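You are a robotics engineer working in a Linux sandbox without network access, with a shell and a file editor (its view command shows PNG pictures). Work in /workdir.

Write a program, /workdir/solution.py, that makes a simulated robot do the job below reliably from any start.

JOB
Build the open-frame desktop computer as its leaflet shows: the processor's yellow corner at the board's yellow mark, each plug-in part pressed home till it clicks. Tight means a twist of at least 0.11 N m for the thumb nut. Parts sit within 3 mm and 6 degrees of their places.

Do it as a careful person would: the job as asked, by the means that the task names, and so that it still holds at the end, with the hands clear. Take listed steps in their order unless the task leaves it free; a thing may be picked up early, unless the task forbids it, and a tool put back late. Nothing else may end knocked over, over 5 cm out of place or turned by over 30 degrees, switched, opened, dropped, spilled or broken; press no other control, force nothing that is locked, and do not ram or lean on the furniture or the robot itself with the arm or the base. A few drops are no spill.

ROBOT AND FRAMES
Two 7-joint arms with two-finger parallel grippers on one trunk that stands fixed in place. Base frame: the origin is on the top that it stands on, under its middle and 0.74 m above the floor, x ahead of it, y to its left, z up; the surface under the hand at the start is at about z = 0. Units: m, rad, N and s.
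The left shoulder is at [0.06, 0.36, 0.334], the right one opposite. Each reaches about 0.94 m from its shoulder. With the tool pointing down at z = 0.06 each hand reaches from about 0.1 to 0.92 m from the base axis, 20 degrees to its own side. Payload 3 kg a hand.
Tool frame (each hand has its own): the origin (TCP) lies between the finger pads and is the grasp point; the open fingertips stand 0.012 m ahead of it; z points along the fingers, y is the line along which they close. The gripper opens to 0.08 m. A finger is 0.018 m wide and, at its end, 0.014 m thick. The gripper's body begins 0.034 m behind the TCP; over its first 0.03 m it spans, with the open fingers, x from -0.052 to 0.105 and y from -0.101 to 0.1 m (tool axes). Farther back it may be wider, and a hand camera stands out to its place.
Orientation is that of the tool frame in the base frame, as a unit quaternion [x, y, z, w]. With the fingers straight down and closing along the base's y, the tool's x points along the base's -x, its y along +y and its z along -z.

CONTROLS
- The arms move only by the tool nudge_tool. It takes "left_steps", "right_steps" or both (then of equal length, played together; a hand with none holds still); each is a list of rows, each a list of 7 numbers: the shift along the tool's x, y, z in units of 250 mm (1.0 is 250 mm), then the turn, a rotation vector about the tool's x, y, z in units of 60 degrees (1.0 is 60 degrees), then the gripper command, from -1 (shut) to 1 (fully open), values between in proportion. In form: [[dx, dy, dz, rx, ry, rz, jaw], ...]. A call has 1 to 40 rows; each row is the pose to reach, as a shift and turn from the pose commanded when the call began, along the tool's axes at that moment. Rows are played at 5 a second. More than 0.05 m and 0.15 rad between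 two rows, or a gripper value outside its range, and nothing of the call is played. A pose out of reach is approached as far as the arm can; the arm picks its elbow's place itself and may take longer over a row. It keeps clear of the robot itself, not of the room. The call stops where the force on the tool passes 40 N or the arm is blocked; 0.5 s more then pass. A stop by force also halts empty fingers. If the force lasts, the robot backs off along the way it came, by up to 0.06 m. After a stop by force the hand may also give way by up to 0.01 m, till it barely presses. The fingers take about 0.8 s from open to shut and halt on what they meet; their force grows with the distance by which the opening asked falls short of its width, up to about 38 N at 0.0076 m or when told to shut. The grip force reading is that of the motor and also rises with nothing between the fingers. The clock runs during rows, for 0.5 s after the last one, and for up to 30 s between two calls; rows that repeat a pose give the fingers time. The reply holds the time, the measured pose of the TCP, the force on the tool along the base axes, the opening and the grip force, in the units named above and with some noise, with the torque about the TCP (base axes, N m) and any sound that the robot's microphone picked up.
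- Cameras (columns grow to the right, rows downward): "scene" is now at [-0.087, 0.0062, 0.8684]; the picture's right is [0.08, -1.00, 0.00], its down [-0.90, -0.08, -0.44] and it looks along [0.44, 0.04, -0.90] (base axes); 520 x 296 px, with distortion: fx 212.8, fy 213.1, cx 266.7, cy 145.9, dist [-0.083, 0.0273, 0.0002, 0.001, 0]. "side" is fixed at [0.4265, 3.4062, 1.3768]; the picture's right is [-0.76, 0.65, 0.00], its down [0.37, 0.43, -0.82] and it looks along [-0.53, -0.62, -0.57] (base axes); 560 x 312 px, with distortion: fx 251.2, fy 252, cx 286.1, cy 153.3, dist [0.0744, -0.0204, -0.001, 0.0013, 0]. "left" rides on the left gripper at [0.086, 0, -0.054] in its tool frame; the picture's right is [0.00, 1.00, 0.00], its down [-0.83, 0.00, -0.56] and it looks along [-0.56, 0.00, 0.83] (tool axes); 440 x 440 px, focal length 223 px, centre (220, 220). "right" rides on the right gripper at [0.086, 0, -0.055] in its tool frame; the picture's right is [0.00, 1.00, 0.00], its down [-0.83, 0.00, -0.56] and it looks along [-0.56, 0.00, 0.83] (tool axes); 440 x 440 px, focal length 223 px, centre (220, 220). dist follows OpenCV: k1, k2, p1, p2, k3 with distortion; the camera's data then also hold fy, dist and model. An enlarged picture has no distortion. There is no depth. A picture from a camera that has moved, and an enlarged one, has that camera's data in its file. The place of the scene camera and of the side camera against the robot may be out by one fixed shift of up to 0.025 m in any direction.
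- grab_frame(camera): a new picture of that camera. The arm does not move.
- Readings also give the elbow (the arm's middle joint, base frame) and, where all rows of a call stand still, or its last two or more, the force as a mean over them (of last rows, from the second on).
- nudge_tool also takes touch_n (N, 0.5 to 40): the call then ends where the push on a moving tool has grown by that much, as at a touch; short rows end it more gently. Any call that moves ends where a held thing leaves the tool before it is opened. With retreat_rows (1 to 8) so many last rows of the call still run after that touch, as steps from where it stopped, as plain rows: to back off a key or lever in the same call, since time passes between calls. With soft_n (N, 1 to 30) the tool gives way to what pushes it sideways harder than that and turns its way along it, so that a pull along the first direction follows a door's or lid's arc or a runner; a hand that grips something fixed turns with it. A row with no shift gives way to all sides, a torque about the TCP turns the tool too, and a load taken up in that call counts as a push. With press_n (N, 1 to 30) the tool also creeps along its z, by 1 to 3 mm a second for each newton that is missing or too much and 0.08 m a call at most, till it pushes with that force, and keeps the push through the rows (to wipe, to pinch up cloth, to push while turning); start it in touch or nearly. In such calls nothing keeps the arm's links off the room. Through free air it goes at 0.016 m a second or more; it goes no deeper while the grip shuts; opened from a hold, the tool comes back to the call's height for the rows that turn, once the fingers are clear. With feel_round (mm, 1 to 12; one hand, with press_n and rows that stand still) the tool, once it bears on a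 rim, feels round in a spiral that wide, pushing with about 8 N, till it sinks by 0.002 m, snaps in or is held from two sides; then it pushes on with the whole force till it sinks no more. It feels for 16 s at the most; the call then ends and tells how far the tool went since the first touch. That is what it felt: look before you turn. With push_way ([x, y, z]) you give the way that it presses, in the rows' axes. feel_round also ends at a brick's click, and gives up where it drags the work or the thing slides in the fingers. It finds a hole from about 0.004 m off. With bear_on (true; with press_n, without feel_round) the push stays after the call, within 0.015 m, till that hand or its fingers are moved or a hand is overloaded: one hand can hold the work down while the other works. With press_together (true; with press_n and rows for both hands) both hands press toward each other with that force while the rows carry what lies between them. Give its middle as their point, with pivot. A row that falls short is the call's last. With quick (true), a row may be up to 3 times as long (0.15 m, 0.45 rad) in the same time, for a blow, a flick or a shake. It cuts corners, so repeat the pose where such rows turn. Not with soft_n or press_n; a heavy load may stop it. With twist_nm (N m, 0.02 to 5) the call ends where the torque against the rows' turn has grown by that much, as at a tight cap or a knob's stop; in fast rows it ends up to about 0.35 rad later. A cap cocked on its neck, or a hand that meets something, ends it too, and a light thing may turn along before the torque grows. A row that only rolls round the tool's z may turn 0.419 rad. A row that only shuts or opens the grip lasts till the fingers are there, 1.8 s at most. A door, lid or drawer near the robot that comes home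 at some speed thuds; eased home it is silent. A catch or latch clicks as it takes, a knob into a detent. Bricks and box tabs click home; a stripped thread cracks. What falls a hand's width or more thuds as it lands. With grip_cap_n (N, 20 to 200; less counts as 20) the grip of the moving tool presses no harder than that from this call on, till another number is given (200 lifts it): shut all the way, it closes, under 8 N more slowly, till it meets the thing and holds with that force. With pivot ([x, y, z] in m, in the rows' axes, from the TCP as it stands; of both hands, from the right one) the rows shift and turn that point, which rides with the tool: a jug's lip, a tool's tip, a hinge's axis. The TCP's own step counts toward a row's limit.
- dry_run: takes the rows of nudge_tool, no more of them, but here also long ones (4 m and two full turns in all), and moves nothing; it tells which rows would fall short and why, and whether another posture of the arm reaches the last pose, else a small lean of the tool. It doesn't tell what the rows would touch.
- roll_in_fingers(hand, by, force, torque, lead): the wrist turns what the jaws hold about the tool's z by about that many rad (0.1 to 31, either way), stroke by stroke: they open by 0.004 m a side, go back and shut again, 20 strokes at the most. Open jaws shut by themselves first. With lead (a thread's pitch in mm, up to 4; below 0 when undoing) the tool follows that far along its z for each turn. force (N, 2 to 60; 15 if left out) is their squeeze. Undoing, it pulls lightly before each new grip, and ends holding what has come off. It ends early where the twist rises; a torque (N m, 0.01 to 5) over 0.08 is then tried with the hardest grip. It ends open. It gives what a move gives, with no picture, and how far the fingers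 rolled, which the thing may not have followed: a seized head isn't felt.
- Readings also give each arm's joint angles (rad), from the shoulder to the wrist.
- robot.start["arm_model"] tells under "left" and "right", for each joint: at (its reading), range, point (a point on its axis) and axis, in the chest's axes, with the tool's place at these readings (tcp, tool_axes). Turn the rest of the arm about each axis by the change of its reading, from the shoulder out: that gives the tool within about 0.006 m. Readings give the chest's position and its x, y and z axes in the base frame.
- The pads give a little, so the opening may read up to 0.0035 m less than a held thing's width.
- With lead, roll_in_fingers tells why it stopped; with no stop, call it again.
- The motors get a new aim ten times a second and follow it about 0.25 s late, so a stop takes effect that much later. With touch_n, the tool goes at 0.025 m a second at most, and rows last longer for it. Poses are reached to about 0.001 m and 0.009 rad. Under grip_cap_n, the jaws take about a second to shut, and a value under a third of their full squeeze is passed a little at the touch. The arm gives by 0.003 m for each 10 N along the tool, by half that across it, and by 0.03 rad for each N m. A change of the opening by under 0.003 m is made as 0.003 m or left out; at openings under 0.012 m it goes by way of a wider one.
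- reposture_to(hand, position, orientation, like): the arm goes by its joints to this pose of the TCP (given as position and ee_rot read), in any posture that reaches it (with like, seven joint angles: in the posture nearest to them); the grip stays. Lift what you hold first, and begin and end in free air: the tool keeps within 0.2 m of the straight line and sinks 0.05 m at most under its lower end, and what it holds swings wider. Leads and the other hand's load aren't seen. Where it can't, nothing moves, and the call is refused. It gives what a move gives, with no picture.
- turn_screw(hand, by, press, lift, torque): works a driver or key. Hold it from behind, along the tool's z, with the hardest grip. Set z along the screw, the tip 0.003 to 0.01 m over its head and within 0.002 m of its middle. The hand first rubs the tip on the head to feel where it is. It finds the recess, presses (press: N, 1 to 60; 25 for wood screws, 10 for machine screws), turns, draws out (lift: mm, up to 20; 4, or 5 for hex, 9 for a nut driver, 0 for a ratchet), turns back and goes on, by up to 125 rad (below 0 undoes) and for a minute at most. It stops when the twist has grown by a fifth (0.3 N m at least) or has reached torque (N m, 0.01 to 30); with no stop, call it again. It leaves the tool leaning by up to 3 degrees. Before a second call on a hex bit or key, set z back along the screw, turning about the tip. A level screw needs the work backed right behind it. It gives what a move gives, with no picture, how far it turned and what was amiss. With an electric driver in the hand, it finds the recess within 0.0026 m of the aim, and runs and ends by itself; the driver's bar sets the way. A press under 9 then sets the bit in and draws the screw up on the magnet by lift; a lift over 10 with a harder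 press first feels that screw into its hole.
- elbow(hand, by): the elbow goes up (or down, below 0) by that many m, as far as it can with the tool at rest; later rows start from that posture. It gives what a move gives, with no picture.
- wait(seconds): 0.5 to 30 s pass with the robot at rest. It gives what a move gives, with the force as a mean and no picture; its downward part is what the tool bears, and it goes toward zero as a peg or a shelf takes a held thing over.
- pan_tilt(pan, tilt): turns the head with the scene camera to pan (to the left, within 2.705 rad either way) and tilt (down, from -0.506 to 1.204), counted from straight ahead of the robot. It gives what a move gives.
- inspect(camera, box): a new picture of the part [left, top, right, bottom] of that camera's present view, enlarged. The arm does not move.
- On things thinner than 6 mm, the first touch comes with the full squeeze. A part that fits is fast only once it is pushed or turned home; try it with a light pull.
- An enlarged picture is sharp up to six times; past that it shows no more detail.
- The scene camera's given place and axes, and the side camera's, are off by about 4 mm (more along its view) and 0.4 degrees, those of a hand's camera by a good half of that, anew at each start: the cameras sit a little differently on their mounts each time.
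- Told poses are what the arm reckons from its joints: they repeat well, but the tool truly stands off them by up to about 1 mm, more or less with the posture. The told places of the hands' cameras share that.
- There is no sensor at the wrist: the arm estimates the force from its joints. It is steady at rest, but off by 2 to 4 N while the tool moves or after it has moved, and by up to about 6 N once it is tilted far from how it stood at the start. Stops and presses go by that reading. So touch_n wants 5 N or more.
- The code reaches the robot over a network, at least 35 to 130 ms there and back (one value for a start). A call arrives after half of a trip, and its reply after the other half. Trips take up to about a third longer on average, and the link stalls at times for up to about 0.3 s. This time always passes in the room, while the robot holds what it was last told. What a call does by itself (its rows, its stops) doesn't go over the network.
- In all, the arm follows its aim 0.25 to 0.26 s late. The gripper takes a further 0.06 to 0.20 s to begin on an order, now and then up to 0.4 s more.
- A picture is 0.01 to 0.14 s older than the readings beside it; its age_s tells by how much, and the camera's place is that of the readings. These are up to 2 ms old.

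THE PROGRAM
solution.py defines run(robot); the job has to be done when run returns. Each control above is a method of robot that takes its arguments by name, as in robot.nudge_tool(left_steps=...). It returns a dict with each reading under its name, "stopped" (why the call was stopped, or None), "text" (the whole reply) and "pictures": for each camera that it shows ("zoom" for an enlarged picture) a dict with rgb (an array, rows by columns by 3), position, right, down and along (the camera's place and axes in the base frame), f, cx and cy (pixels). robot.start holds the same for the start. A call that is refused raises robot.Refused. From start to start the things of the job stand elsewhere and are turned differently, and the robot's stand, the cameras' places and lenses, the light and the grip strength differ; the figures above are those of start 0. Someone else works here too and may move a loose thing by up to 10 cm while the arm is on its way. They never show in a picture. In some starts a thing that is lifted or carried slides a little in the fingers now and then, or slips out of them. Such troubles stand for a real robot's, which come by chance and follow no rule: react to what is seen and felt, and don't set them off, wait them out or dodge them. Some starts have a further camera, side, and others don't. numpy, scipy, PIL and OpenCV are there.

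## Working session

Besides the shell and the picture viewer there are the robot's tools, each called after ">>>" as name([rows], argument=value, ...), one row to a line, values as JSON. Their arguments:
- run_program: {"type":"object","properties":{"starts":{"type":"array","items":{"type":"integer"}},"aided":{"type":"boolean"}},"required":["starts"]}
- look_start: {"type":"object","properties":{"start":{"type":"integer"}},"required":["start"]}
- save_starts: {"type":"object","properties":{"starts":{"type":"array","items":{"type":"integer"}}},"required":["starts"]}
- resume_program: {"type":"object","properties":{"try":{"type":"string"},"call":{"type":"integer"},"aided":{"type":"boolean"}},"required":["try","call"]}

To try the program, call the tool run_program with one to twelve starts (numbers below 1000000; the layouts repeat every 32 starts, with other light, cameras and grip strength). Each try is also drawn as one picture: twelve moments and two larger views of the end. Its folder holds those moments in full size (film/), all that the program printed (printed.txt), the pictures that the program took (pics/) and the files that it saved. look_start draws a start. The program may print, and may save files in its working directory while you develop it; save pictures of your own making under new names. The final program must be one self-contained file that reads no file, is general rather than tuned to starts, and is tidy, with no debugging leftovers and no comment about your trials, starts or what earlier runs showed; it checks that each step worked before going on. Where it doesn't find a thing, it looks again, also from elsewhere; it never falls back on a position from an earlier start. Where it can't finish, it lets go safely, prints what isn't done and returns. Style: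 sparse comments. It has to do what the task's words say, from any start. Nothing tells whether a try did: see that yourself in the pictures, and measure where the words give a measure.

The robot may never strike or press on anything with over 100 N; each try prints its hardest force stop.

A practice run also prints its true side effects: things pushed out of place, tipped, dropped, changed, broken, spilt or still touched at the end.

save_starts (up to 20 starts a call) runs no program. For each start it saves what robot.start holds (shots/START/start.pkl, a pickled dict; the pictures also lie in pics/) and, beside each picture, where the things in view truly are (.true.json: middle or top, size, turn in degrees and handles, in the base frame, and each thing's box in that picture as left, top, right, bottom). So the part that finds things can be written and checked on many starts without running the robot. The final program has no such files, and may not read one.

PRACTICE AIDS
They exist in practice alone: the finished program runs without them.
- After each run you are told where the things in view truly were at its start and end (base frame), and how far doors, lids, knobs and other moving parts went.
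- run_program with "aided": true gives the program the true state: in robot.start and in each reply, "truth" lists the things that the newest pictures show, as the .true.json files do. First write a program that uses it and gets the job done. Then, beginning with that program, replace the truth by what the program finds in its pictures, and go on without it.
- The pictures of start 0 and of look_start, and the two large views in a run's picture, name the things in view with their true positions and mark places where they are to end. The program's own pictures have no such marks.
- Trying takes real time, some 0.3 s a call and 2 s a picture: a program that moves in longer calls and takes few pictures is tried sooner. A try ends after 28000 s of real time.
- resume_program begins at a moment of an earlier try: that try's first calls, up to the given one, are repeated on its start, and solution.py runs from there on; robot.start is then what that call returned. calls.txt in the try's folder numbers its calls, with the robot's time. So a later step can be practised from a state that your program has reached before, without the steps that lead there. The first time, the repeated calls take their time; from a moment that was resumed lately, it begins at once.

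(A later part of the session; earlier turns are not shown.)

```bash
cd /workdir && sed -n 1,380p dev/p7_job.py
```

```text
# ---------------------------------------------------------------- the job

# Where else to try, along and across the hand, when a part rests on the rim of its seat.
ASIDE = [(0, 0), (1.3, 0), (-1.3, 0), (0, 1.2), (0, -1.2), (2.6, 0), (-2.6, 0)]


def leaning(thing, angle, heading):
    """The thing's pose tipped by that angle, its lowest point staying level."""
    axis = pose(rz=heading)[:3, 1]
    T = pose(*thing.middle) @ twist(np.r_[0, 0, 0, angle * axis]) @ pose(*-thing.middle) @ thing.T
    return shifted(T, z=thing.points[:, 2].min() - apply(T, thing.part.shape.points)[:, 2].min())


class Stroke:
    """One turn of the hand round a nut, from the roll `low` to `high`."""

    def __init__(self, board, tool, hold, low, high):
        self.board, self.hold, self.low, self.high, self.span = board, hold, low, high, high - low
        self.worth = min(self.span, 54) - max(0, 40 - self.span) - 1.5 * abs(hold[0]) - abs(hold[1]) / 1.5
        angles = np.linspace(low, high, int(self.span / (8.4 if any(hold) else 23.5)) + 2)
        self.on_board = [inv(board.T) @ tool @ pose(rz=angle) @ nut_hold(*hold) for angle in angles]

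    @property
    def poses(self):
        return [self.board.T @ T for T in self.on_board]

    def turn(self, arm, sink=0.0, **options):
        """Grips, turns while it sinks by `sink`, lets go and turns back; tells whether the turn got to its end."""
        arm.move(shifted(self.poses[0], z=0.4 * sink))
        arm.open_to(0)
        heights = sink * np.linspace(0.4, -0.6, len(self.poses))
        arrived = arm.move(*[shifted(T, z=z) for T, z in zip(self.poses, heights)][1:], **options)
        arm.open_to(NUT_OPENING)
        arm.move(*(T for T in self.poses[-2::-1] if gap(T, self.poses[0])[1] <= gap(arm.aim, self.poses[0])[1]))
        return arrived

    def repeat(self, arm, angle):
        """Turns by at least that angle, and tells by how much."""
        rows = [(T, 0) for T in self.poses + self.poses[-1:]] + [(T, NUT_OPENING) for T in self.poses[::-1] + self.poses[:1]]
        count = 40 // len(rows)
        calls = int(np.ceil(angle / (count * self.span)))
        for _ in range(calls):
            if not arm.play(rows * count):
                arm.open_to(NUT_OPENING)
                arm.move(self.poses[0])
        return calls * count * self.span


class Job:
    def __init__(self, robot):
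        self.robot, self.bench, self.seats, self.doubts = robot, Bench(robot), [], []
        self.at_hand, self.missing, self.moves = None, None, 0

    def list_seats(self):
        frame, board = self.bench.frame, self.bench.board
        self.seats = [
            *(Seat(SPACER, frame, (x, y, 12), 26) for x, y in STUDS), Seat(BOARD, frame, (0, 0, 29), 12.2),
            *(Seat(NUT, board, (x, y, 0), 9.2) for x, y in STUDS),
            Seat(DRIVE, board, (-14, -47, 3), 4.3, 2.8), Seat(PROCESSOR, board, (-10, 12, 3), 2.9, 3.2),
            Seat(STICK, board, (4, 73, 2.5), 9.5), Seat(WIRELESS, board, (-36, 73, 1.5), 5.5),
            Seat(SINK, board, (-10, 12, 7.3), 7), Seat(FAN, board, (-10, 12, 41.8), 5.6),
            Seat(MEMORY, board, (35, 4, 2), 5.4, 3.8), Seat(MEMORY, board, (56, 4, 2), 5.4, 3.8),
            Seat(BUTTON, board, (76, -46, 1.5), 7.5), Seat(POWER, board, (77, 4, 2), 10), Seat(CARD, board, (-11, -71, 2.5), 9)]

    def build(self):
        while self.seats:
            self.fill(self.seats[0])
            checkpoint(self, len(self.seats) - 1, self.seats.pop(0))  #dbg
            continue  #dbg
            del self.seats[0]

    def fill(self, seat):
        bench, troubles = self.bench, 0
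        bench.refused, bench.barren, self.moves = [], [], 0
        for _ in range(14):
            try:
                self.recover()
                loose = [thing for thing in bench.things if thing.part is seat.part and not thing.fitted]
                self.at_hand = thing = min(loose, key=lambda t: gap(t.T, seat.T)[0]) if loose else bench.seek(seat.part)
                if self.fell_in(thing, seat) or self.set_in(self.take(thing, seat), seat):
                    return self.note_fitted(thing, seat)
            except Lost:
                self.write_off(seat)
            except Trouble as trouble:  #dbg
                log('TROUBLE', trouble)  #dbg
                troubles += 1  #dbg
                if troubles > 2:  #dbg
                    raise  #dbg
                bench.refused = []  #dbg
                if not any(arm.held for arm in bench.arms):  #dbg
                    self.write_off(seat)  #dbg
            except Trouble:
                troubles += 1
                if troubles > 2:
                    raise
                bench.refused = []
                if not any(arm.held for arm in bench.arms):
                    self.write_off(seat)
        raise Trouble(f'the {seat.part.name} would not go in')

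    def write_off(self, seat):
        """Forgets where the part at hand is, and notes where to look for it."""
        lost = self.at_hand
        if lost in self.bench.things and not lost.fitted:
            log('LOST', lost.part.name, show(lost.T))  #dbg
            self.bench.things.remove(lost)
            hints = [lost.T]
            if isinstance(lost.on, Arm):
                hints = [T for T in (lost.origin, seat.T) if norm((lost.T - T)[:2, 3]) < 12 and T[2, 3] > 6]
            elif lost.doubtful:
                self.bench.barren.append(lost.middle)
            self.missing = lost.part, lost.middle, hints

    def recover(self):
        for arm in self.bench.arms:
            if arm.held:
                self.put_down(arm)
        if self.missing:
            for arm in self.bench.arms:
                arm.rise()
            self.bench.seek(*self.missing)
            self.missing = None

    def note_fitted(self, thing, seat):
        thing.put(seat.T, seat.base)
        thing.fitted = True
        if seat.part is BOARD:
            thing.put(thing.T, None)
            self.bench.board = thing
            self.bench.frame.put(self.bench.frame.T, thing)
            for other in self.seats[1:]:
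                other.base = thing

    def fell_in(self, thing, seat):
        """A part that has dropped into its seat needs no more than a press."""
        clicks = self.bench.clicks
        for T in equals(seat.part, seat.T):
            off = untwist(inv(T) @ thing.T)
            if thing.part is SPACER and norm(thing.middle - apply(T, SPACER.shape.middle)) < 4 and abs(thing.T[2, 2]) > 0.98:
                return True
            if thing.part is not NUT and np.abs(off[:2]).max() < 1.6 and off[2] < seat.mouth - 0.8 and norm(off[3:]) < 4:
                seat.local = inv(seat.base.T) @ T
                thing.put(T, None)
                if seat.clicks:
                    self.press(thing)
                return self.bench.clicks > clicks or not seat.clicks
        return False

    # ---- looking closely

    def viewpoint(self, arm, tool, height):
        """Goes to a place above and beside the pose that is `height` short of the tool's."""
        self.bench.use(arm)
        q = arm.posture(tool, arm.space(hands=False), False)[1]
        if q is None:
            return False
        space, options = arm.space(), []
        for k, (x, y) in enumerate([(-60, 0), (-35, 40), (-35, -40), (0, 50), (0, -50), (45, 0), (0, 0)]):
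            free, above, angles = arm.lifted(tool @ pose(x, y, -height), q, space, 20, -tool[:3, 2])
            if not arm.chain.line(angles, tool @ pose(z=(inv(tool) @ above)[2, 3])):
                free = -np.inf
            options.append((min(free, 15) - k / 2, above, angles))
            if free > 14:
                break
        free, above, q = max(options, key=lambda option: option[0])
        return np.isfinite(free) and arm.go(above, q)

    def come_near(self, arm, goal):
        return arm.glide(goal @ pose(z=min(0.0, (inv(goal) @ arm.aim)[2, 3])), goal)

    def locate(self, thing, views, reach, leans=(), spins=1):
        """Corrects the pose of a part from pictures; it may have tipped by any of `leans`."""
        part, shape, middle = thing.part, thing.part.shape, thing.middle
        self.bench.dress(views, thing)
        spin = 0 if part.turns == 0 and abs(thing.T[2, 2]) > 0.9 else min(4.0, 150 / part.radius)
        axes, shifts = pose(*middle), grid((reach, reach, 1.5), 1.5)

        def best(poses, loose):
            guesses = [turned(T, middle, rz=k * spin) for T in poses for k in (range(-spins, spins + 1) if spin else (0,))]
            free = (3, 3, 3, 4, 4, spin) if loose else (3, 3, 1, 0.3, 0.3, spin)
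            return search(shape, guesses, views, shifts, free, 'table', 1.5, axes, 3 + 3 * loose)

        askew = np.abs(thing.T[2, :3]).max() < 0.999 and (part.turns or abs(thing.T[2, 2]) > 0.04)
        fit = best([thing.T], askew)
        if leans and fit.score < 0.75:
            tipped = best([leaning(thing, angle, heading) for angle in leans for heading in range(0, 360, 45)], True)
            log('  tipped', tipped.score, show(tipped.T), 'plain', fit.score)  #dbg
            fit = tipped if tipped.score > fit.score + 0.1 else fit
        if part in (PROCESSOR, BUTTON) and thing.on is None:
            fits = [fit] + [search(shape, [fit.T @ turn], views, grid((3, 3, 0), 1.5), (3, 3, 1, 0.3, 0.3, 2), 'table', 1.5, axes)
                            for turn in part.rivals]
            log('  rivals', [(round(f.score, 2), round(off_colour(shape, f.T, views), 2)) for f in fits])  #dbg
            fit = max(fits, key=lambda option: option.score - off_colour(shape, option.T, views) + 0.02 * (option is fit))
        log('locate', part.name, fit.score, round(off_colour(shape, fit.T, views), 2), show(fit.T), 'moved', untwist(inv(axes) @ fit.T @ inv(thing.T) @ axes))  #dbg
        dump('loc', self.robot, views, shape, thing.T, fit.T)  #dbg
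        if fit.score > 0.35:
            thing.put(fit.T, thing.on)
        return fit.score > 0.35

    def regard(self, arm):
        """Corrects the pose of the held part, which may have slid down or swung in the fingers."""
        thing = arm.held
        views = self.bench.dress([arm.frame_on(np.vstack([thing.points, thing.points + 6 * DOWN]), 5)], thing)
        shape, T, long = thing.part.shape, thing.T, thing.part.radius > 35
        tilt = min(0.5, (thing.part.radius / 60) ** 2)
        fit = refine(shape, T, views, (0.6, 0.4, 0.3, tilt, tilt, tilt), 'any', arm.T)
        down = unit(DOWN - DOWN @ arm.T[:3, 1] * arm.T[:3, 1])
        slides, lead = np.outer(np.arange(-1, max(1.0, self.depth(arm)), 0.5), down), 0.1
        for swings, shifts, free in [(range(-8, 9, 2) if long else [0], slides, (0.4, 0.4, 2, tilt, 2 if long else tilt, tilt)),
                                     (range(-42, 43, 3), grid((12, 0, 12), 1) @ arm.T[:3, :3].T, (2, 0.4, 2, tilt, 3, tilt))]:
            slid = search(shape, [arm.T @ pose(ry=angle) @ thing.local for angle in swings], views, shifts, free, 'any', 1, arm.T, 6)
            log('regard', thing.part.name, fit.score, untwist(inv(arm.T) @ fit.T @ inv(thing.local))[[0, 1, 2, 4]], slid.score, untwist(inv(arm.T) @ slid.T @ inv(thing.local))[[0, 1, 2, 4]], 'SLID' * int(slid.score > fit.score + lead))  #dbg
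            fit = slid if slid.score > fit.score + lead else fit
            if fit.score > 0.5:
                break
            lead = 0.25 if fit.score > 0.35 else 0.1
        dump('held', self.robot, views, shape, T, fit.T)  #dbg
        if fit.score < 0.28:
            self.put_down(arm)
        thing.put(fit.T, arm)

    def depth(self, arm):
        """How far the fingertips reach past the held part's near face."""
        part, local = arm.held.part, arm.held.local
        line = apply(inv(local), [(x, 0, z) for z in np.arange(-22, 12, 0.5) for x in (-7, 0, 7)])
        within = ((line > part.body[:, 0]) & (line < part.body[:, 1])).all(1)
        return 34 - within.argmax() // 3 * 0.5 if within.any() else 0.0

    # ---- taking

    def plan(self, thing, seat, attempt):
        """Direct, by way of the other hand, or first to a roomier place, whichever is easiest."""
        planner = Planner(self.bench, thing)
        plan, least = planner.direct(seat), planner.least(seat, *self.bench.arms)
        if plan.cost > least + 8:
            plan = min(plan, planner.relayed(seat), key=lambda option: option.cost)
        excess = plan.cost - least - 5.5 * (plan.second is not None)
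        allowed = 5 + 6 * self.moves + 8 * (thing.on is not None) - 3 * max(0, attempt - 2)
        if excess > allowed:
            rough = planner.rough()
            log('excess', excess, allowed, 'rough', rough.cost)  #dbg
            plan = rough if rough.cost + allowed - 3 < excess else plan
        return plan

    def take(self, thing, seat):
        self.at_hand = thing
        for attempt in range(9):
            plan = self.plan(thing, seat, attempt)
            if plan.arm is None:
                break
            arm, grip = plan.arm, plan.grip
            log('plan', thing.part.name, plan.cost, arm.side, 'grip', show(grip.T), 'depth', grip.depth, 'open', plan.opening, show(plan.tool), plan.second and show(plan.second.T))  #dbg
            thing.put(plan.tool @ inv(grip.T), thing.on)
            if self.grasp(arm, thing, grip, plan.opening):
                arm.move(shifted(arm.aim, z=30), touch_n=25)
                arm.rise()
                if grip.rough:
                    self.moves += 1
                    self.put_down(arm)
                self.regard(arm)
                return arm if plan.second is None else self.hand_over(arm, seat)
        if seat is self.seats[0] and not thing.doubtful:
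            self.make_room(thing)
        raise Trouble(f'no grip on the {thing.part.name}')

    def make_room(self, thing):
        """Lays aside the loose part that keeps the hand from the thing."""
        loose = [other for other in self.bench.things if other is not thing and other.part.body is not None and not other.fitted]
        loose.sort(key=lambda other: other.part.shape.distance(apply(inv(other.T), thing.points)).min())
        self.bench.refused = []
        for other in loose[:3]:
            if Planner(self.bench, thing, without=[other]).rough().arm:
                log('MAKE ROOM', other.part.name)  #dbg
                self.put_down(self.take(other, next(seat for seat in self.seats[::-1] if seat.part is other.part)), thing)

    def examine(self, arm, thing, grip, opening):
        """Looks at the thing and its neighbours from two places; tells whether the grip still suits."""
        planned, back = thing.T @ grip.T, grip.depth + 18
        leans = (7, 14, 21) if thing.part in (PROCESSOR, CARD) and thing.on is None else ()
        views, offered = [arm.frame_on(thing.points, 14)], thing.on is arm.other
        if not (offered or self.locate(thing, views, 9, leans) or self.locate(thing, views, 12, (), 4)):
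            if thing.on is self.bench.holder and self.bench.find_base(thing.on) > 4:
                return False
            raise Lost
        thing.doubtful = False
        for other in self.bench.things:
            if (other is not thing and other.on is None and other.part is not FOOTING and other.part is not REST
                    and clearance(hand_shape(round(opening)), planned, [(other.part.shape, other.T)]) < 5 and other.part.radius < 100):
                self.locate(other, [arm.frame_on(other.points, 10)], 4.5)
        tool = thing.T @ grip.T
        if not near(tool, planned, 20, 14):
            return False
        if not self.come_near(arm, tool @ pose(z=-back)):
            self.bench.refused.append((arm, tool))
            return False
        if not self.locate(thing, views + [arm.frame_on(thing.points, 8)], 3):
            if offered:
                return False
            raise Lost
        tool = thing.T @ grip.T
        log('room', room_for(tool, opening, self.bench.standing(thing)))  #dbg
        if offered and between(arm.other.grip, grip) < -1:
            return False
        return near(tool, planned, 20, 14) and room_for(tool, opening, self.bench.standing(thing)) > -0.3

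    def grasp(self, arm, thing, grip, opening):
        arm.open_to(max(opening, 50))
        if self.viewpoint(arm, thing.T @ grip.T, grip.depth + 18):
            if not self.examine(arm, thing, grip, opening):
                return False
            tool = thing.T @ grip.T
            arm.open_to(opening)
            arm.move(tool @ pose(z=-grip.depth - 6), tool, step=4, touch_n=7)
            if near(arm.T, tool, np.clip(0.3 * grip.depth, 1.5, 3.5), 2):
                self.ease(arm)
                arm.open_to(0)
                log('width', arm.width, 'for', grip.width, 'N', arm.squeeze, untwist(inv(tool) @ arm.T)[:3])  #dbg
                if (-0.6 * grip.width if grip.rough else -3.5) < arm.width - grip.width < 1.5:
                    self.attach(arm, thing, grip)
                    return True
                if arm.width < 0.7 and thing.on is not arm.other:
                    self.bench.refused.append((arm, tool))
                    arm.open_to(opening)
                    arm.move(arm.aim @ pose(z=-grip.depth - 18), step=8)
                    raise Lost
                arm.open_to(opening)
            log('MISSED', untwist(inv(tool) @ arm.T))  #dbg
            arm.move(arm.aim @ pose(z=-grip.depth - 18), step=8)
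        self.bench.refused.append((arm, thing.T @ grip.T))
        return False

    def attach(self, arm, thing, grip):
        """The pads centre the part and square it."""
        off = untwist(inv(arm.T) @ thing.T @ grip.T) * (1, 0, 1, 0, thing.part.radius > 15, 0)
        thing.origin, arm.attitude = (thing.origin, arm.home) if thing.on is arm.other else (thing.T, arm.aim)
        thing.local, thing.on = twist(off) @ inv(grip.T), arm
        if grip.rough:
            thing.local = shifted(thing.local, y=-apply(thing.local, thing.part.body.mean(1))[1])

    def hand_over(self, giver, seat):
        thing, taker = giver.held, giver.other
        seconds = Planner(self.bench, thing).seconds(seat, taker)
        for attempt in range(4):
            cost, grip = min(((cost + tightness(between(giver.grip, second) + 0.7), second) for cost, second in seconds),
                             key=lambda pair: pair[0], default=(np.inf, None))
            taker.park()
            before, meetings = thing.local, self.meetings(giver, grip) if np.isfinite(cost) else []
            if not meetings:
                break
            T, q = meetings[attempt % len(meetings)]
            if not giver.go(T @ inv(before), q):
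                continue
            self.regard(giver)
            if near(before, thing.local, 15, 10) and between(giver.grip, grip) > -0.7 and self.grasp(taker, thing, grip, grip.width + 10):
                giver.open_to(loosened(giver.width + 2))
                giver.move(giver.aim @ pose(z=-40), step=8)
                giver.glide(giver.aim @ pose(z=-70))
                giver.park()
                self.regard(taker)
                return taker
        taker.park()
        self.put_down(giver)

    def meetings(self, giver, grip):
        """Poses of the held part at which the other hand can take it, with the giver's joint angles."""
        thing, taker = giver.held, giver.other
        turns = Rotation.random(4000, random_state=0).as_matrix()
        liking = sum(turns @ G[:3, 2] @ unit(np.array([0.3, -np.sign(arm.home[1, 3]), -1]))
                     for arm, G in ((giver, inv(thing.local)), (taker, grip.T)))
        options = []
        for k, i in enumerate(np.argsort(-liking)[:240:8]):
            T = pose(380 + 60 * (k % 2), 0, 220 + 60 * (k % 3))
            T[:3, :3] = turns[i]
            T = T @ pose(*-thing.part.shape.middle)
            cost, q = giver.posture(T @ inv(thing.local), giver.space(taker.q), True, False)
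            if q is not None:
                options.append((cost + taker.posture(T @ grip.T, taker.space(q, False), False, False)[0], T, q))
        options.sort(key=lambda option: option[0])
        log('meetings', np.array([o[0] for o in options]))  #dbg
        return [(T, q) for cost, T, q in options[:3] if np.isfinite(cost)]
```

```bash
cd /workdir && sed -n 380,723p dev/p7_job.py
```

```text
        return [(T, q) for cost, T, q in options[:3] if np.isfinite(cost)]

    def put_down(self, arm, away=None):
        """Lays the held part on a free patch of the bench, to be found anew; if it can, as it was picked up."""
        thing, bench = arm.held, self.bench
        log('PUT DOWN', thing.part.name)  #dbg
        bench.use(arm)
        spots = np.r_[300.0, 0, 10] + grid((260, 500, 0), 20)
        free = np.min([box_distance(spots, *b) for b in bench.boxes() + bench.room] + [ball_distance(spots, STAND) - 100], 0)
        stretch = np.maximum(0, np.abs(norm(spots[:, None, :2] - SHOULDERS, axis=-1) - 490) - 150).sum(1)
        liking = np.minimum(free - thing.part.radius, 70) - norm(spots[:, :2] - arm.T[:2, 3], axis=1) / 20 - stretch / 6
        if away:
            liking += np.minimum(0, norm(spots - away.middle, axis=1) - thing.part.radius - 130)
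        opening = min(80, arm.width + 30)
        for attitude in arm.attitude, arm.home:
            tools = (self.laying(arm, attitude, spot, opening) for spot in spots[np.argsort(-liking)[:120:4]])
            for tool in itertools.islice((tool for tool in tools if tool is not None), 4):
                if arm.go(shifted(tool, z=70)):
                    arm.move(shifted(tool, z=20), step=8, touch_n=10)
                    arm.move(shifted(tool, z=-12), step=3, touch_n=6)
                    arm.open_to(opening)
                    thing.put(thing.T, None)
                    arm.move(shifted(arm.aim, z=50), step=10)
                    raise Lost
        raise Trouble(f'no place to lay the {thing.part.name} down')

    def laying(self, arm, attitude, spot, opening):
        """The tool's best pose for laying the held part on that spot."""
        thing, options = arm.held, []
        planner, shape = Planner(self.bench, thing), thing.part.shape
        for turn in range(0, 360, 30):
            tool = pose(rz=turn) @ attitude
            tool[:3, 3] = spot * (1, 1, 0) - tool[:3, :3] @ apply(thing.local, shape.middle)
            tool[2, 3] -= apply(tool @ thing.local, shape.points)[:, 2].min()
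            room = min(room_for(shifted(tool, z=8), opening, planner.things), clearance(shape, tool @ thing.local, planner.things))
            options.append((tightness(room - 4), None, tool))
        cost, _, tool = planner.easiest(arm, options)
        return tool if cost < 7 else None

    # ---- setting

    def align(self, arm, seat, doubtful):
        """Brings the held part over its seat; gives the height at which the hand has to let go."""
        thing, base = arm.held, seat.base
        for _ in range(3):
            planner = Planner(self.bench, thing, 2.0)
            cost, rise, tool = planner.easiest(arm, planner.endings(arm.grip, seat))
            if tool is None or planner.refusals(arm, tool) and cost > planner.least(seat, arm.other) + 2:
                break
            seat.local = inv(base.T) @ tool @ thing.local
            points, before = apply(seat.T, thing.part.shape.points), thing.local
            if not self.viewpoint(arm, tool, seat.mouth + 24):
                self.bench.refused.append((arm, tool))
                continue
            views = [arm.frame_on(points, 45)]
            if not self.find_seat(seat, views):
                self.bench.find_base(base)
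                continue
            self.regard(arm)
            if not self.come_near(arm, self.tool_at(arm, seat, seat.mouth + 16)):
                self.bench.refused.append((arm, tool))
                continue
            self.find_seat(seat, views + [arm.frame_on(points, 45)])
            if thing.part in (SPACER, NUT):
                self.find_stud(arm, seat)
            self.regard(arm)
            if doubtful or thing.part in (MEMORY, CARD):
                self.side_look(arm, seat)
            if near(before, thing.local, 5, 3):
                log('rise', rise, 'depth', self.depth(arm))  #dbg
                return rise
        self.put_down(arm)

    def find_seat(self, seat, views):
        base, place = seat.base, seat.T[:3, 3]
        self.bench.dress(views, base)
        fits = [search(base.part.shape, [turned(base.T, place, rz=angle) for angle in angles], views, grid((reach, reach, 0), grain),
                       (3, 3, 1, 0, 0, 1), 'table', grain, pose(*place)) for angles, reach, grain in (([0], 6, 1.5), (range(-8, 9, 2), 24, 2))]
        fit = fits[int(fits[1].score > fits[0].score + 0.03)]
        log('base', fit.score, (fit.T @ seat.local - seat.T)[:3, 3], show(fit.T)[[0, 1, 2, 5]], 'wide' * (fit is fits[1]))  #dbg
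        dump('base', self.robot, views, base.part.shape, base.T, fit.T)  #dbg
        if fit.score > 0.29:
            base.put(fit.T, base.on)
        return fit.score > 0.29

    def side_look(self, arm, seat):
        """The other hand looks from the side how the held part stands over its seat."""
        other, thing, base, space, options = arm.other, arm.held, seat.base, arm.other.space(), []
        target = apply(seat.T, (0, 0, seat.mouth + 15))
        for side, aside, (far, high) in itertools.product((90, -90), (0, -25, 25), ((290, 170), (250, 130), (360, 220))):
            heading = yaw_of(arm.T) + side + aside
            tool = hand_down(*apply(pose(*target, rz=heading), (far - 86, 0, high - 54)), heading + 180, -8)
            cost, q = other.posture(tool, space, True, False)
            options.append((cost + abs(aside) / 25, tool, q))
        cost, tool, q = min(options, key=lambda option: option[0])
        log('side look', cost, show(tool))  #dbg
        if q is None or not other.go(tool, q):
            return
        other.open_to(80)
        views = self.bench.dress([other.frame_on(np.vstack([thing.points, target - (0, 0, 30)]), 30)], base)
        fit = search(base.part.shape, [base.T], views, grid((4, 4, 0), 1), (2, 2, 1, 0, 0, 0.5), 'table', 1, pose(*target))
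        dump('sideb', self.robot, views, base.part.shape, base.T, fit.T)  #dbg
        log('  base', fit.score, (fit.T @ seat.local - seat.T)[:3, 3])  #dbg
        if fit.score > 0.25:
            views[0].T = base.T @ inv(fit.T) @ views[0].T
            guesses = [arm.T @ pose(ry=angle) @ thing.local for angle in range(-6, 7, 2)]
            fit = search(thing.part.shape, guesses, self.bench.dress(views, thing), grid((5, 0, 5), 1) @ arm.T[:3, :3].T,
                         (2, 0.05, 2, 0.05, 2, 0.05), 'any', 1, arm.T)
            dump('side', self.robot, views, thing.part.shape, thing.T, fit.T)  #dbg
            log('  part', fit.score, untwist(inv(arm.T) @ fit.T @ inv(thing.local))[[0, 1, 2, 4]])  #dbg
            if fit.score > 0.4:
                thing.put(fit.T, arm)

    def find_stud(self, arm, seat):
        tip = shifted(seat.T, z=seat.mouth - 9.2)
        views = self.bench.dress([arm.frame_on(apply(tip, STUD.shape.points), 8)], self.bench.frame)
        fit = search(STUD.shape, [tip], views, grid((2, 2, 0), 0.25), (1, 1, 0, 0, 0, 0), 'any', 0.25)
        log('stud', fit.score, (fit.T - tip)[:2, 3])  #dbg
        dump('stud', self.robot, views, STUD.shape, tip, fit.T)  #dbg
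        if fit.score > 0.45:
            seat.local = seat.local @ inv(tip) @ fit.T

    def tool_at(self, arm, seat, rise):
        return shifted(seat.T, z=rise) @ inv(arm.held.local)

    def height(self, arm, seat):
        return arm.held.T[2, 3] - seat.T[2, 3]

    def set_in(self, arm, seat):
        """Sets the held part in and lets it go; tells whether it is home."""
        thing, clicks = arm.held, self.bench.clicks
        for attempt in range(4):
            rise = self.align(arm, seat, attempt > 0)
            if self.lower(arm, seat, rise, attempt > 1):
                break
        else:
            self.put_down(arm)
        if seat.part is NUT:
            return self.screw_down(arm, seat)
        self.ease(arm, 2.0 * seat.clicks)
        arm.open_to(loosened(arm.width + 1))
        thing.put(seat.T, seat.base)
        arm.move(shifted(arm.aim, z=30), step=8)
        arm.rise()
        if self.bench.clicks > clicks:
            return True
        if rise and not self.sits(arm, thing, seat):
            return False
        if seat.clicks:
            self.press(thing)
        return self.bench.clicks > clicks or not seat.clicks

    def lower(self, arm, seat, rise, firm):
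        """Lowers the held part to `rise` above its seat, or into it; feels about if it rests on the rim."""
        clicks, width = self.bench.clicks, arm.width
        arm.move(self.tool_at(arm, seat, seat.mouth + 8), step=8)
        for x, y in ASIDE:
            def at(height):
                return self.tool_at(arm, seat, height) @ pose(x, y)
            arm.move(at(seat.mouth + 3), step=4, touch_n=10)
            rest, level, hard = arm.force[2], arm.moment, False
            if not arm.balked:
                arm.move(at(rise or -3.5), step=2, touch_n=7)
            arm.check_hold(width - 2)
            if arm.balked and self.height(arm, seat) > seat.mouth - 2.5:
                self.bench.refused.append((arm, at(0)))
                break
            log('lowered', x, y, untwist(inv(seat.T) @ arm.held.T)[:3], arm.force[2] - rest)  #dbg
            if rise:
                if self.height(arm, seat) < rise + 1.2:
                    return True
            elif not seat.clicks:
                if self.height(arm, seat) < (6.8 if seat.part is NUT else 3.5):
                    return True
            else:
                inside = self.height(arm, seat) < seat.mouth - 2.5
                self.push(arm, rest, 12, clicks, level)
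                hard = firm or self.height(arm, seat) < seat.mouth - 2
                if hard:
                    self.push(arm, rest, 24 if inside else 32, clicks)
                log('pushed', untwist(inv(seat.T) @ arm.held.T)[:3])  #dbg
                if self.bench.clicks > clicks or inside and seat.part.radius > 38:
                    return True
            arm.move(at(seat.mouth + 4), step=4)
            if hard:
                break
        arm.move(self.tool_at(arm, seat, seat.mouth + 20), step=8)
        return False

    def push(self, arm, rest, most, clicks, level=None, floor=0.0):
        """Pushes down by steps until it clicks, the force has grown from `rest` by `most` or the moment has left `level`."""
        for _ in range(20):
            log('push', arm.T[2, 3], arm.force[2] - rest, 0 if level is None else (arm.moment - level) @ arm.T[:3, 1])  #dbg
            lopsided = level is not None and abs((arm.moment - level) @ arm.T[:3, 1]) > 0.42
            ended = self.bench.clicks > clicks or arm.force[2] - rest > most or lopsided or arm.T[2, 3] < floor
            if ended or not arm.move(shifted(arm.aim, z=-1.5), step=1):
                break

    def ease(self, arm, short=0.0):
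        """Takes the push off the hand, all but `short` of the way that the arm has given."""
        arm.move(shifted(arm.aim, z=max(0.0, arm.T[2, 3] - arm.aim[2, 3] - short)))

    def sits(self, arm, thing, seat):
        """Looks from above whether a part that was let go lies within its seat."""
        arm.open_to(max(arm.jaw, 50))
        if not self.viewpoint(arm, arm.aim @ pose(z=(inv(arm.aim) @ thing.T)[2, 3] - thing.part.body[2, 1]), 30):
            return True
        views = [arm.frame_on(thing.points, 20)]
        self.find_seat(seat, views)
        if not self.locate(thing, views, 4.5):
            raise Lost
        off = untwist(inv(seat.T) @ thing.T)
        log('sits', off)  #dbg
        return np.abs(off[:2]).max() < 1.3 and abs(off[5]) < 3

    def press(self, thing):
        """Presses on the part's top with shut fingers."""
        planner = Planner(self.bench, thing)
        top = apply(thing.T, (0, 0, thing.part.body[2, 1] + 12))
        tools = [hand_down(*top, yaw_of(thing.T) + yaw) for yaw in range(0, 360, 90)]
        options = [(tightness(room_for(tool, 0, planner.things)), None, tool) for tool in tools]
        (_, _, tool), arm = min(((planner.easiest(arm, options), arm) for arm in self.bench.arms),
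                                key=lambda pair: pair[0][0] + 0.002 * gap(pair[1].T, thing.T)[0])
        if tool is not None and self.viewpoint(arm, tool, 25):
            arm.open_to(0)
            self.come_near(arm, shifted(tool, z=25))
            arm.move(shifted(tool, z=10), step=8)
            rest, clicks = arm.force[2], self.bench.clicks
            arm.move(shifted(tool, z=-3), step=2, touch_n=6)
            self.push(arm, rest, 33, clicks, floor=tool[2, 3] - 4)
            log('pressed', arm.T[2, 3] - tool[2, 3], self.bench.clicks - clicks)  #dbg
            arm.move(shifted(tool, z=25), step=8)
            arm.rise()

    # ---- the thumb nuts

    def strokes_for(self, arm, tool, nut):
        """The longest stroke, and where that is short, also those that begin first and end last. In a short stroke the
        fingers may slip on the nut's flats before it is tight."""
        planner, space, options = Planner(self.bench, nut), arm.space(), []
        least = min(0.0, space.clearance(arm.q, False)[0] - 3)

        def limit(way, lean):
            reached, q = 0, arm.q
            for angle in way * np.arange(15):
                (q,), (solved,) = arm.chain.solve(tool @ pose(rz=angle) @ nut_hold(0, lean), [q], rounds=8)
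                if not solved or space.clearance(q, False)[0] < least:
                    break
                reached = angle
            return reached

        for lean in 0, -12, 12, -20, 20:
            limits = limit(-4, lean), limit(4, lean)
            for aside, start in itertools.product((0, -2, 2, -3, 3, -4, 4), (0, -6, 6)):
                low, high = np.clip(start + planner.arc(tool @ pose(rz=start), (aside, lean)), *limits)
                options += [Stroke(self.bench.board, tool, (aside, lean), low, high)] * int(high - low >= 10 and abs(aside - lean / 12) <= 4)
            best = max(options, key=lambda stroke: stroke.worth, default=Stroke(self.bench.board, tool, (0, 0), -5, 5))
            if best.span > 40:
                break
        log('arc', [(s.hold, s.low, s.span) for s in [best] + ([min(options, key=lambda s: s.low - s.worth / 99), max(options, key=lambda s: s.high + s.worth / 99)] if options else [])], limits, show(tool))  #dbg
        if best.span > 44 or not options:
            return [best]
        return [best, min(options, key=lambda s: s.low - s.worth / 99), max(options, key=lambda s: s.high + s.worth / 99)]

    def screw_down(self, arm, seat):
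        """Turns the nut by strokes until it resists and comes down no farther; tells whether its thread took.
        A nut that slides right down the stud is the wrong way up."""
        nut, squeeze = arm.held, arm.squeeze
        stroke, *others = self.strokes_for(arm, screwing(arm.aim, seat), nut)
        self.ease(arm)
        arm.open_to(NUT_OPENING)
        nut.put(shifted(seat.T, z=4.3), seat.base)
        arm.move(stroke.poses[0])
        first, down, turned_by = self.nut_height(arm, nut, seat), 0.0, 0.0
        if first < seat.T[2, 3] + 2:
            log('NUT UPSIDE DOWN', first - seat.T[2, 3])  #dbg
            nut.put(seat.T @ overturned(NUT), seat.base)
            turned_by = np.inf
        while down < 3.2 and turned_by < (3600 if down > 0.7 else 1200):
            if turned_by == 0 or down < 0.3 and turned_by > 400:
                for _ in range(int(200 / stroke.span) + 1):
                    stroke.turn(arm, 1.2)
            turned_by += stroke.repeat(arm, 150)
            down = first - self.nut_height(arm, nut, seat)
            log('strokes', turned_by, down)  #dbg
        if down > 0.7 and not any(self.tighten(arm, nut, seat, stroke, squeeze, k > 0) for k in range(4)):
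            self.doubts.append('a thumb nut did not come tight')
        for other in 2 * others:
            other.turn(arm)
        log('nut end', first - self.nut_height(arm, nut, seat), first - seat.T[2, 3], 'N', squeeze, 't', self.robot.t)  #dbg
        arm.move(shifted(arm.aim, z=35), step=8)
        arm.rise()
        return down > 0.7

    def tighten(self, arm, nut, seat, stroke, squeeze, again):
        """Turns until the nut resists, then on with the fingers slipping; tells whether it stood fast meanwhile."""
        stops = []
        while len(stops) * stroke.span < 700 and sum(stops[-5:]) < 3:
            stops.append(not stroke.turn(arm, twist_nm=0.007 * squeeze))
        before = self.nut_height(arm, nut, seat)
        stroke.repeat(arm, 400)
        sunk = before - self.nut_height(arm, nut, seat)
        log('tighten', ''.join('.X'[s] for s in stops), sunk)  #dbg
        return abs(sunk) < 0.35 and (again or sum(stops[-5:]) >= 3)

    def nut_height(self, arm, nut, seat):
        """Where the nut shows badly, the frame may have slid under the strokes, and the hand goes after it."""
        for again in False, True:
            views, upright = self.bench.dress([arm.frame_on(nut.points, 10)], nut), screwing(arm.T, seat)
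            fit = search(NUT.shape, [nut.T], views, grid((0, 1, 5), 0.5) @ upright[:3, :3].T, (0.1, 1, 2, 0, 0, 0), 'any', 0.5, upright)
            log('  nut seen', fit.score, (fit.T - nut.T)[:3, 3])  #dbg
            if fit.score > 0.55 or again:
                return fit.T[2, 3]
            local = inv(seat.T) @ arm.aim
            arm.move(shifted(arm.aim, z=30), step=8)
            self.find_seat(seat, [arm.frame_on(nut.points, 45)])
            arm.move(shifted(seat.T @ local, z=30), seat.T @ local, step=4, touch_n=7)

    def withdraw(self):
        for arm in self.bench.arms:
            if arm.held:
                with contextlib.suppress(Lost, Trouble):
                    self.put_down(arm)
                if arm.held and arm.width < 0.7:
                    self.bench.things.remove(arm.held)
        for arm in self.bench.arms:
            with contextlib.suppress(Lost, Trouble):
                arm.park()


def run(robot):
    job = Job(robot)
    try:
        job.bench.overview()
        job.bench.survey()
        job.list_seats()
        job.build()
    except (Trouble, robot.Refused) as trouble:
        undone = ', '.join(seat.part.name for seat in job.seats) or 'every step'
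        print(f'Stopped: {trouble}. Not done: {undone}.')
    for doubt in job.doubts:
        print(f'Not done: {doubt}.')
    job.withdraw()
```

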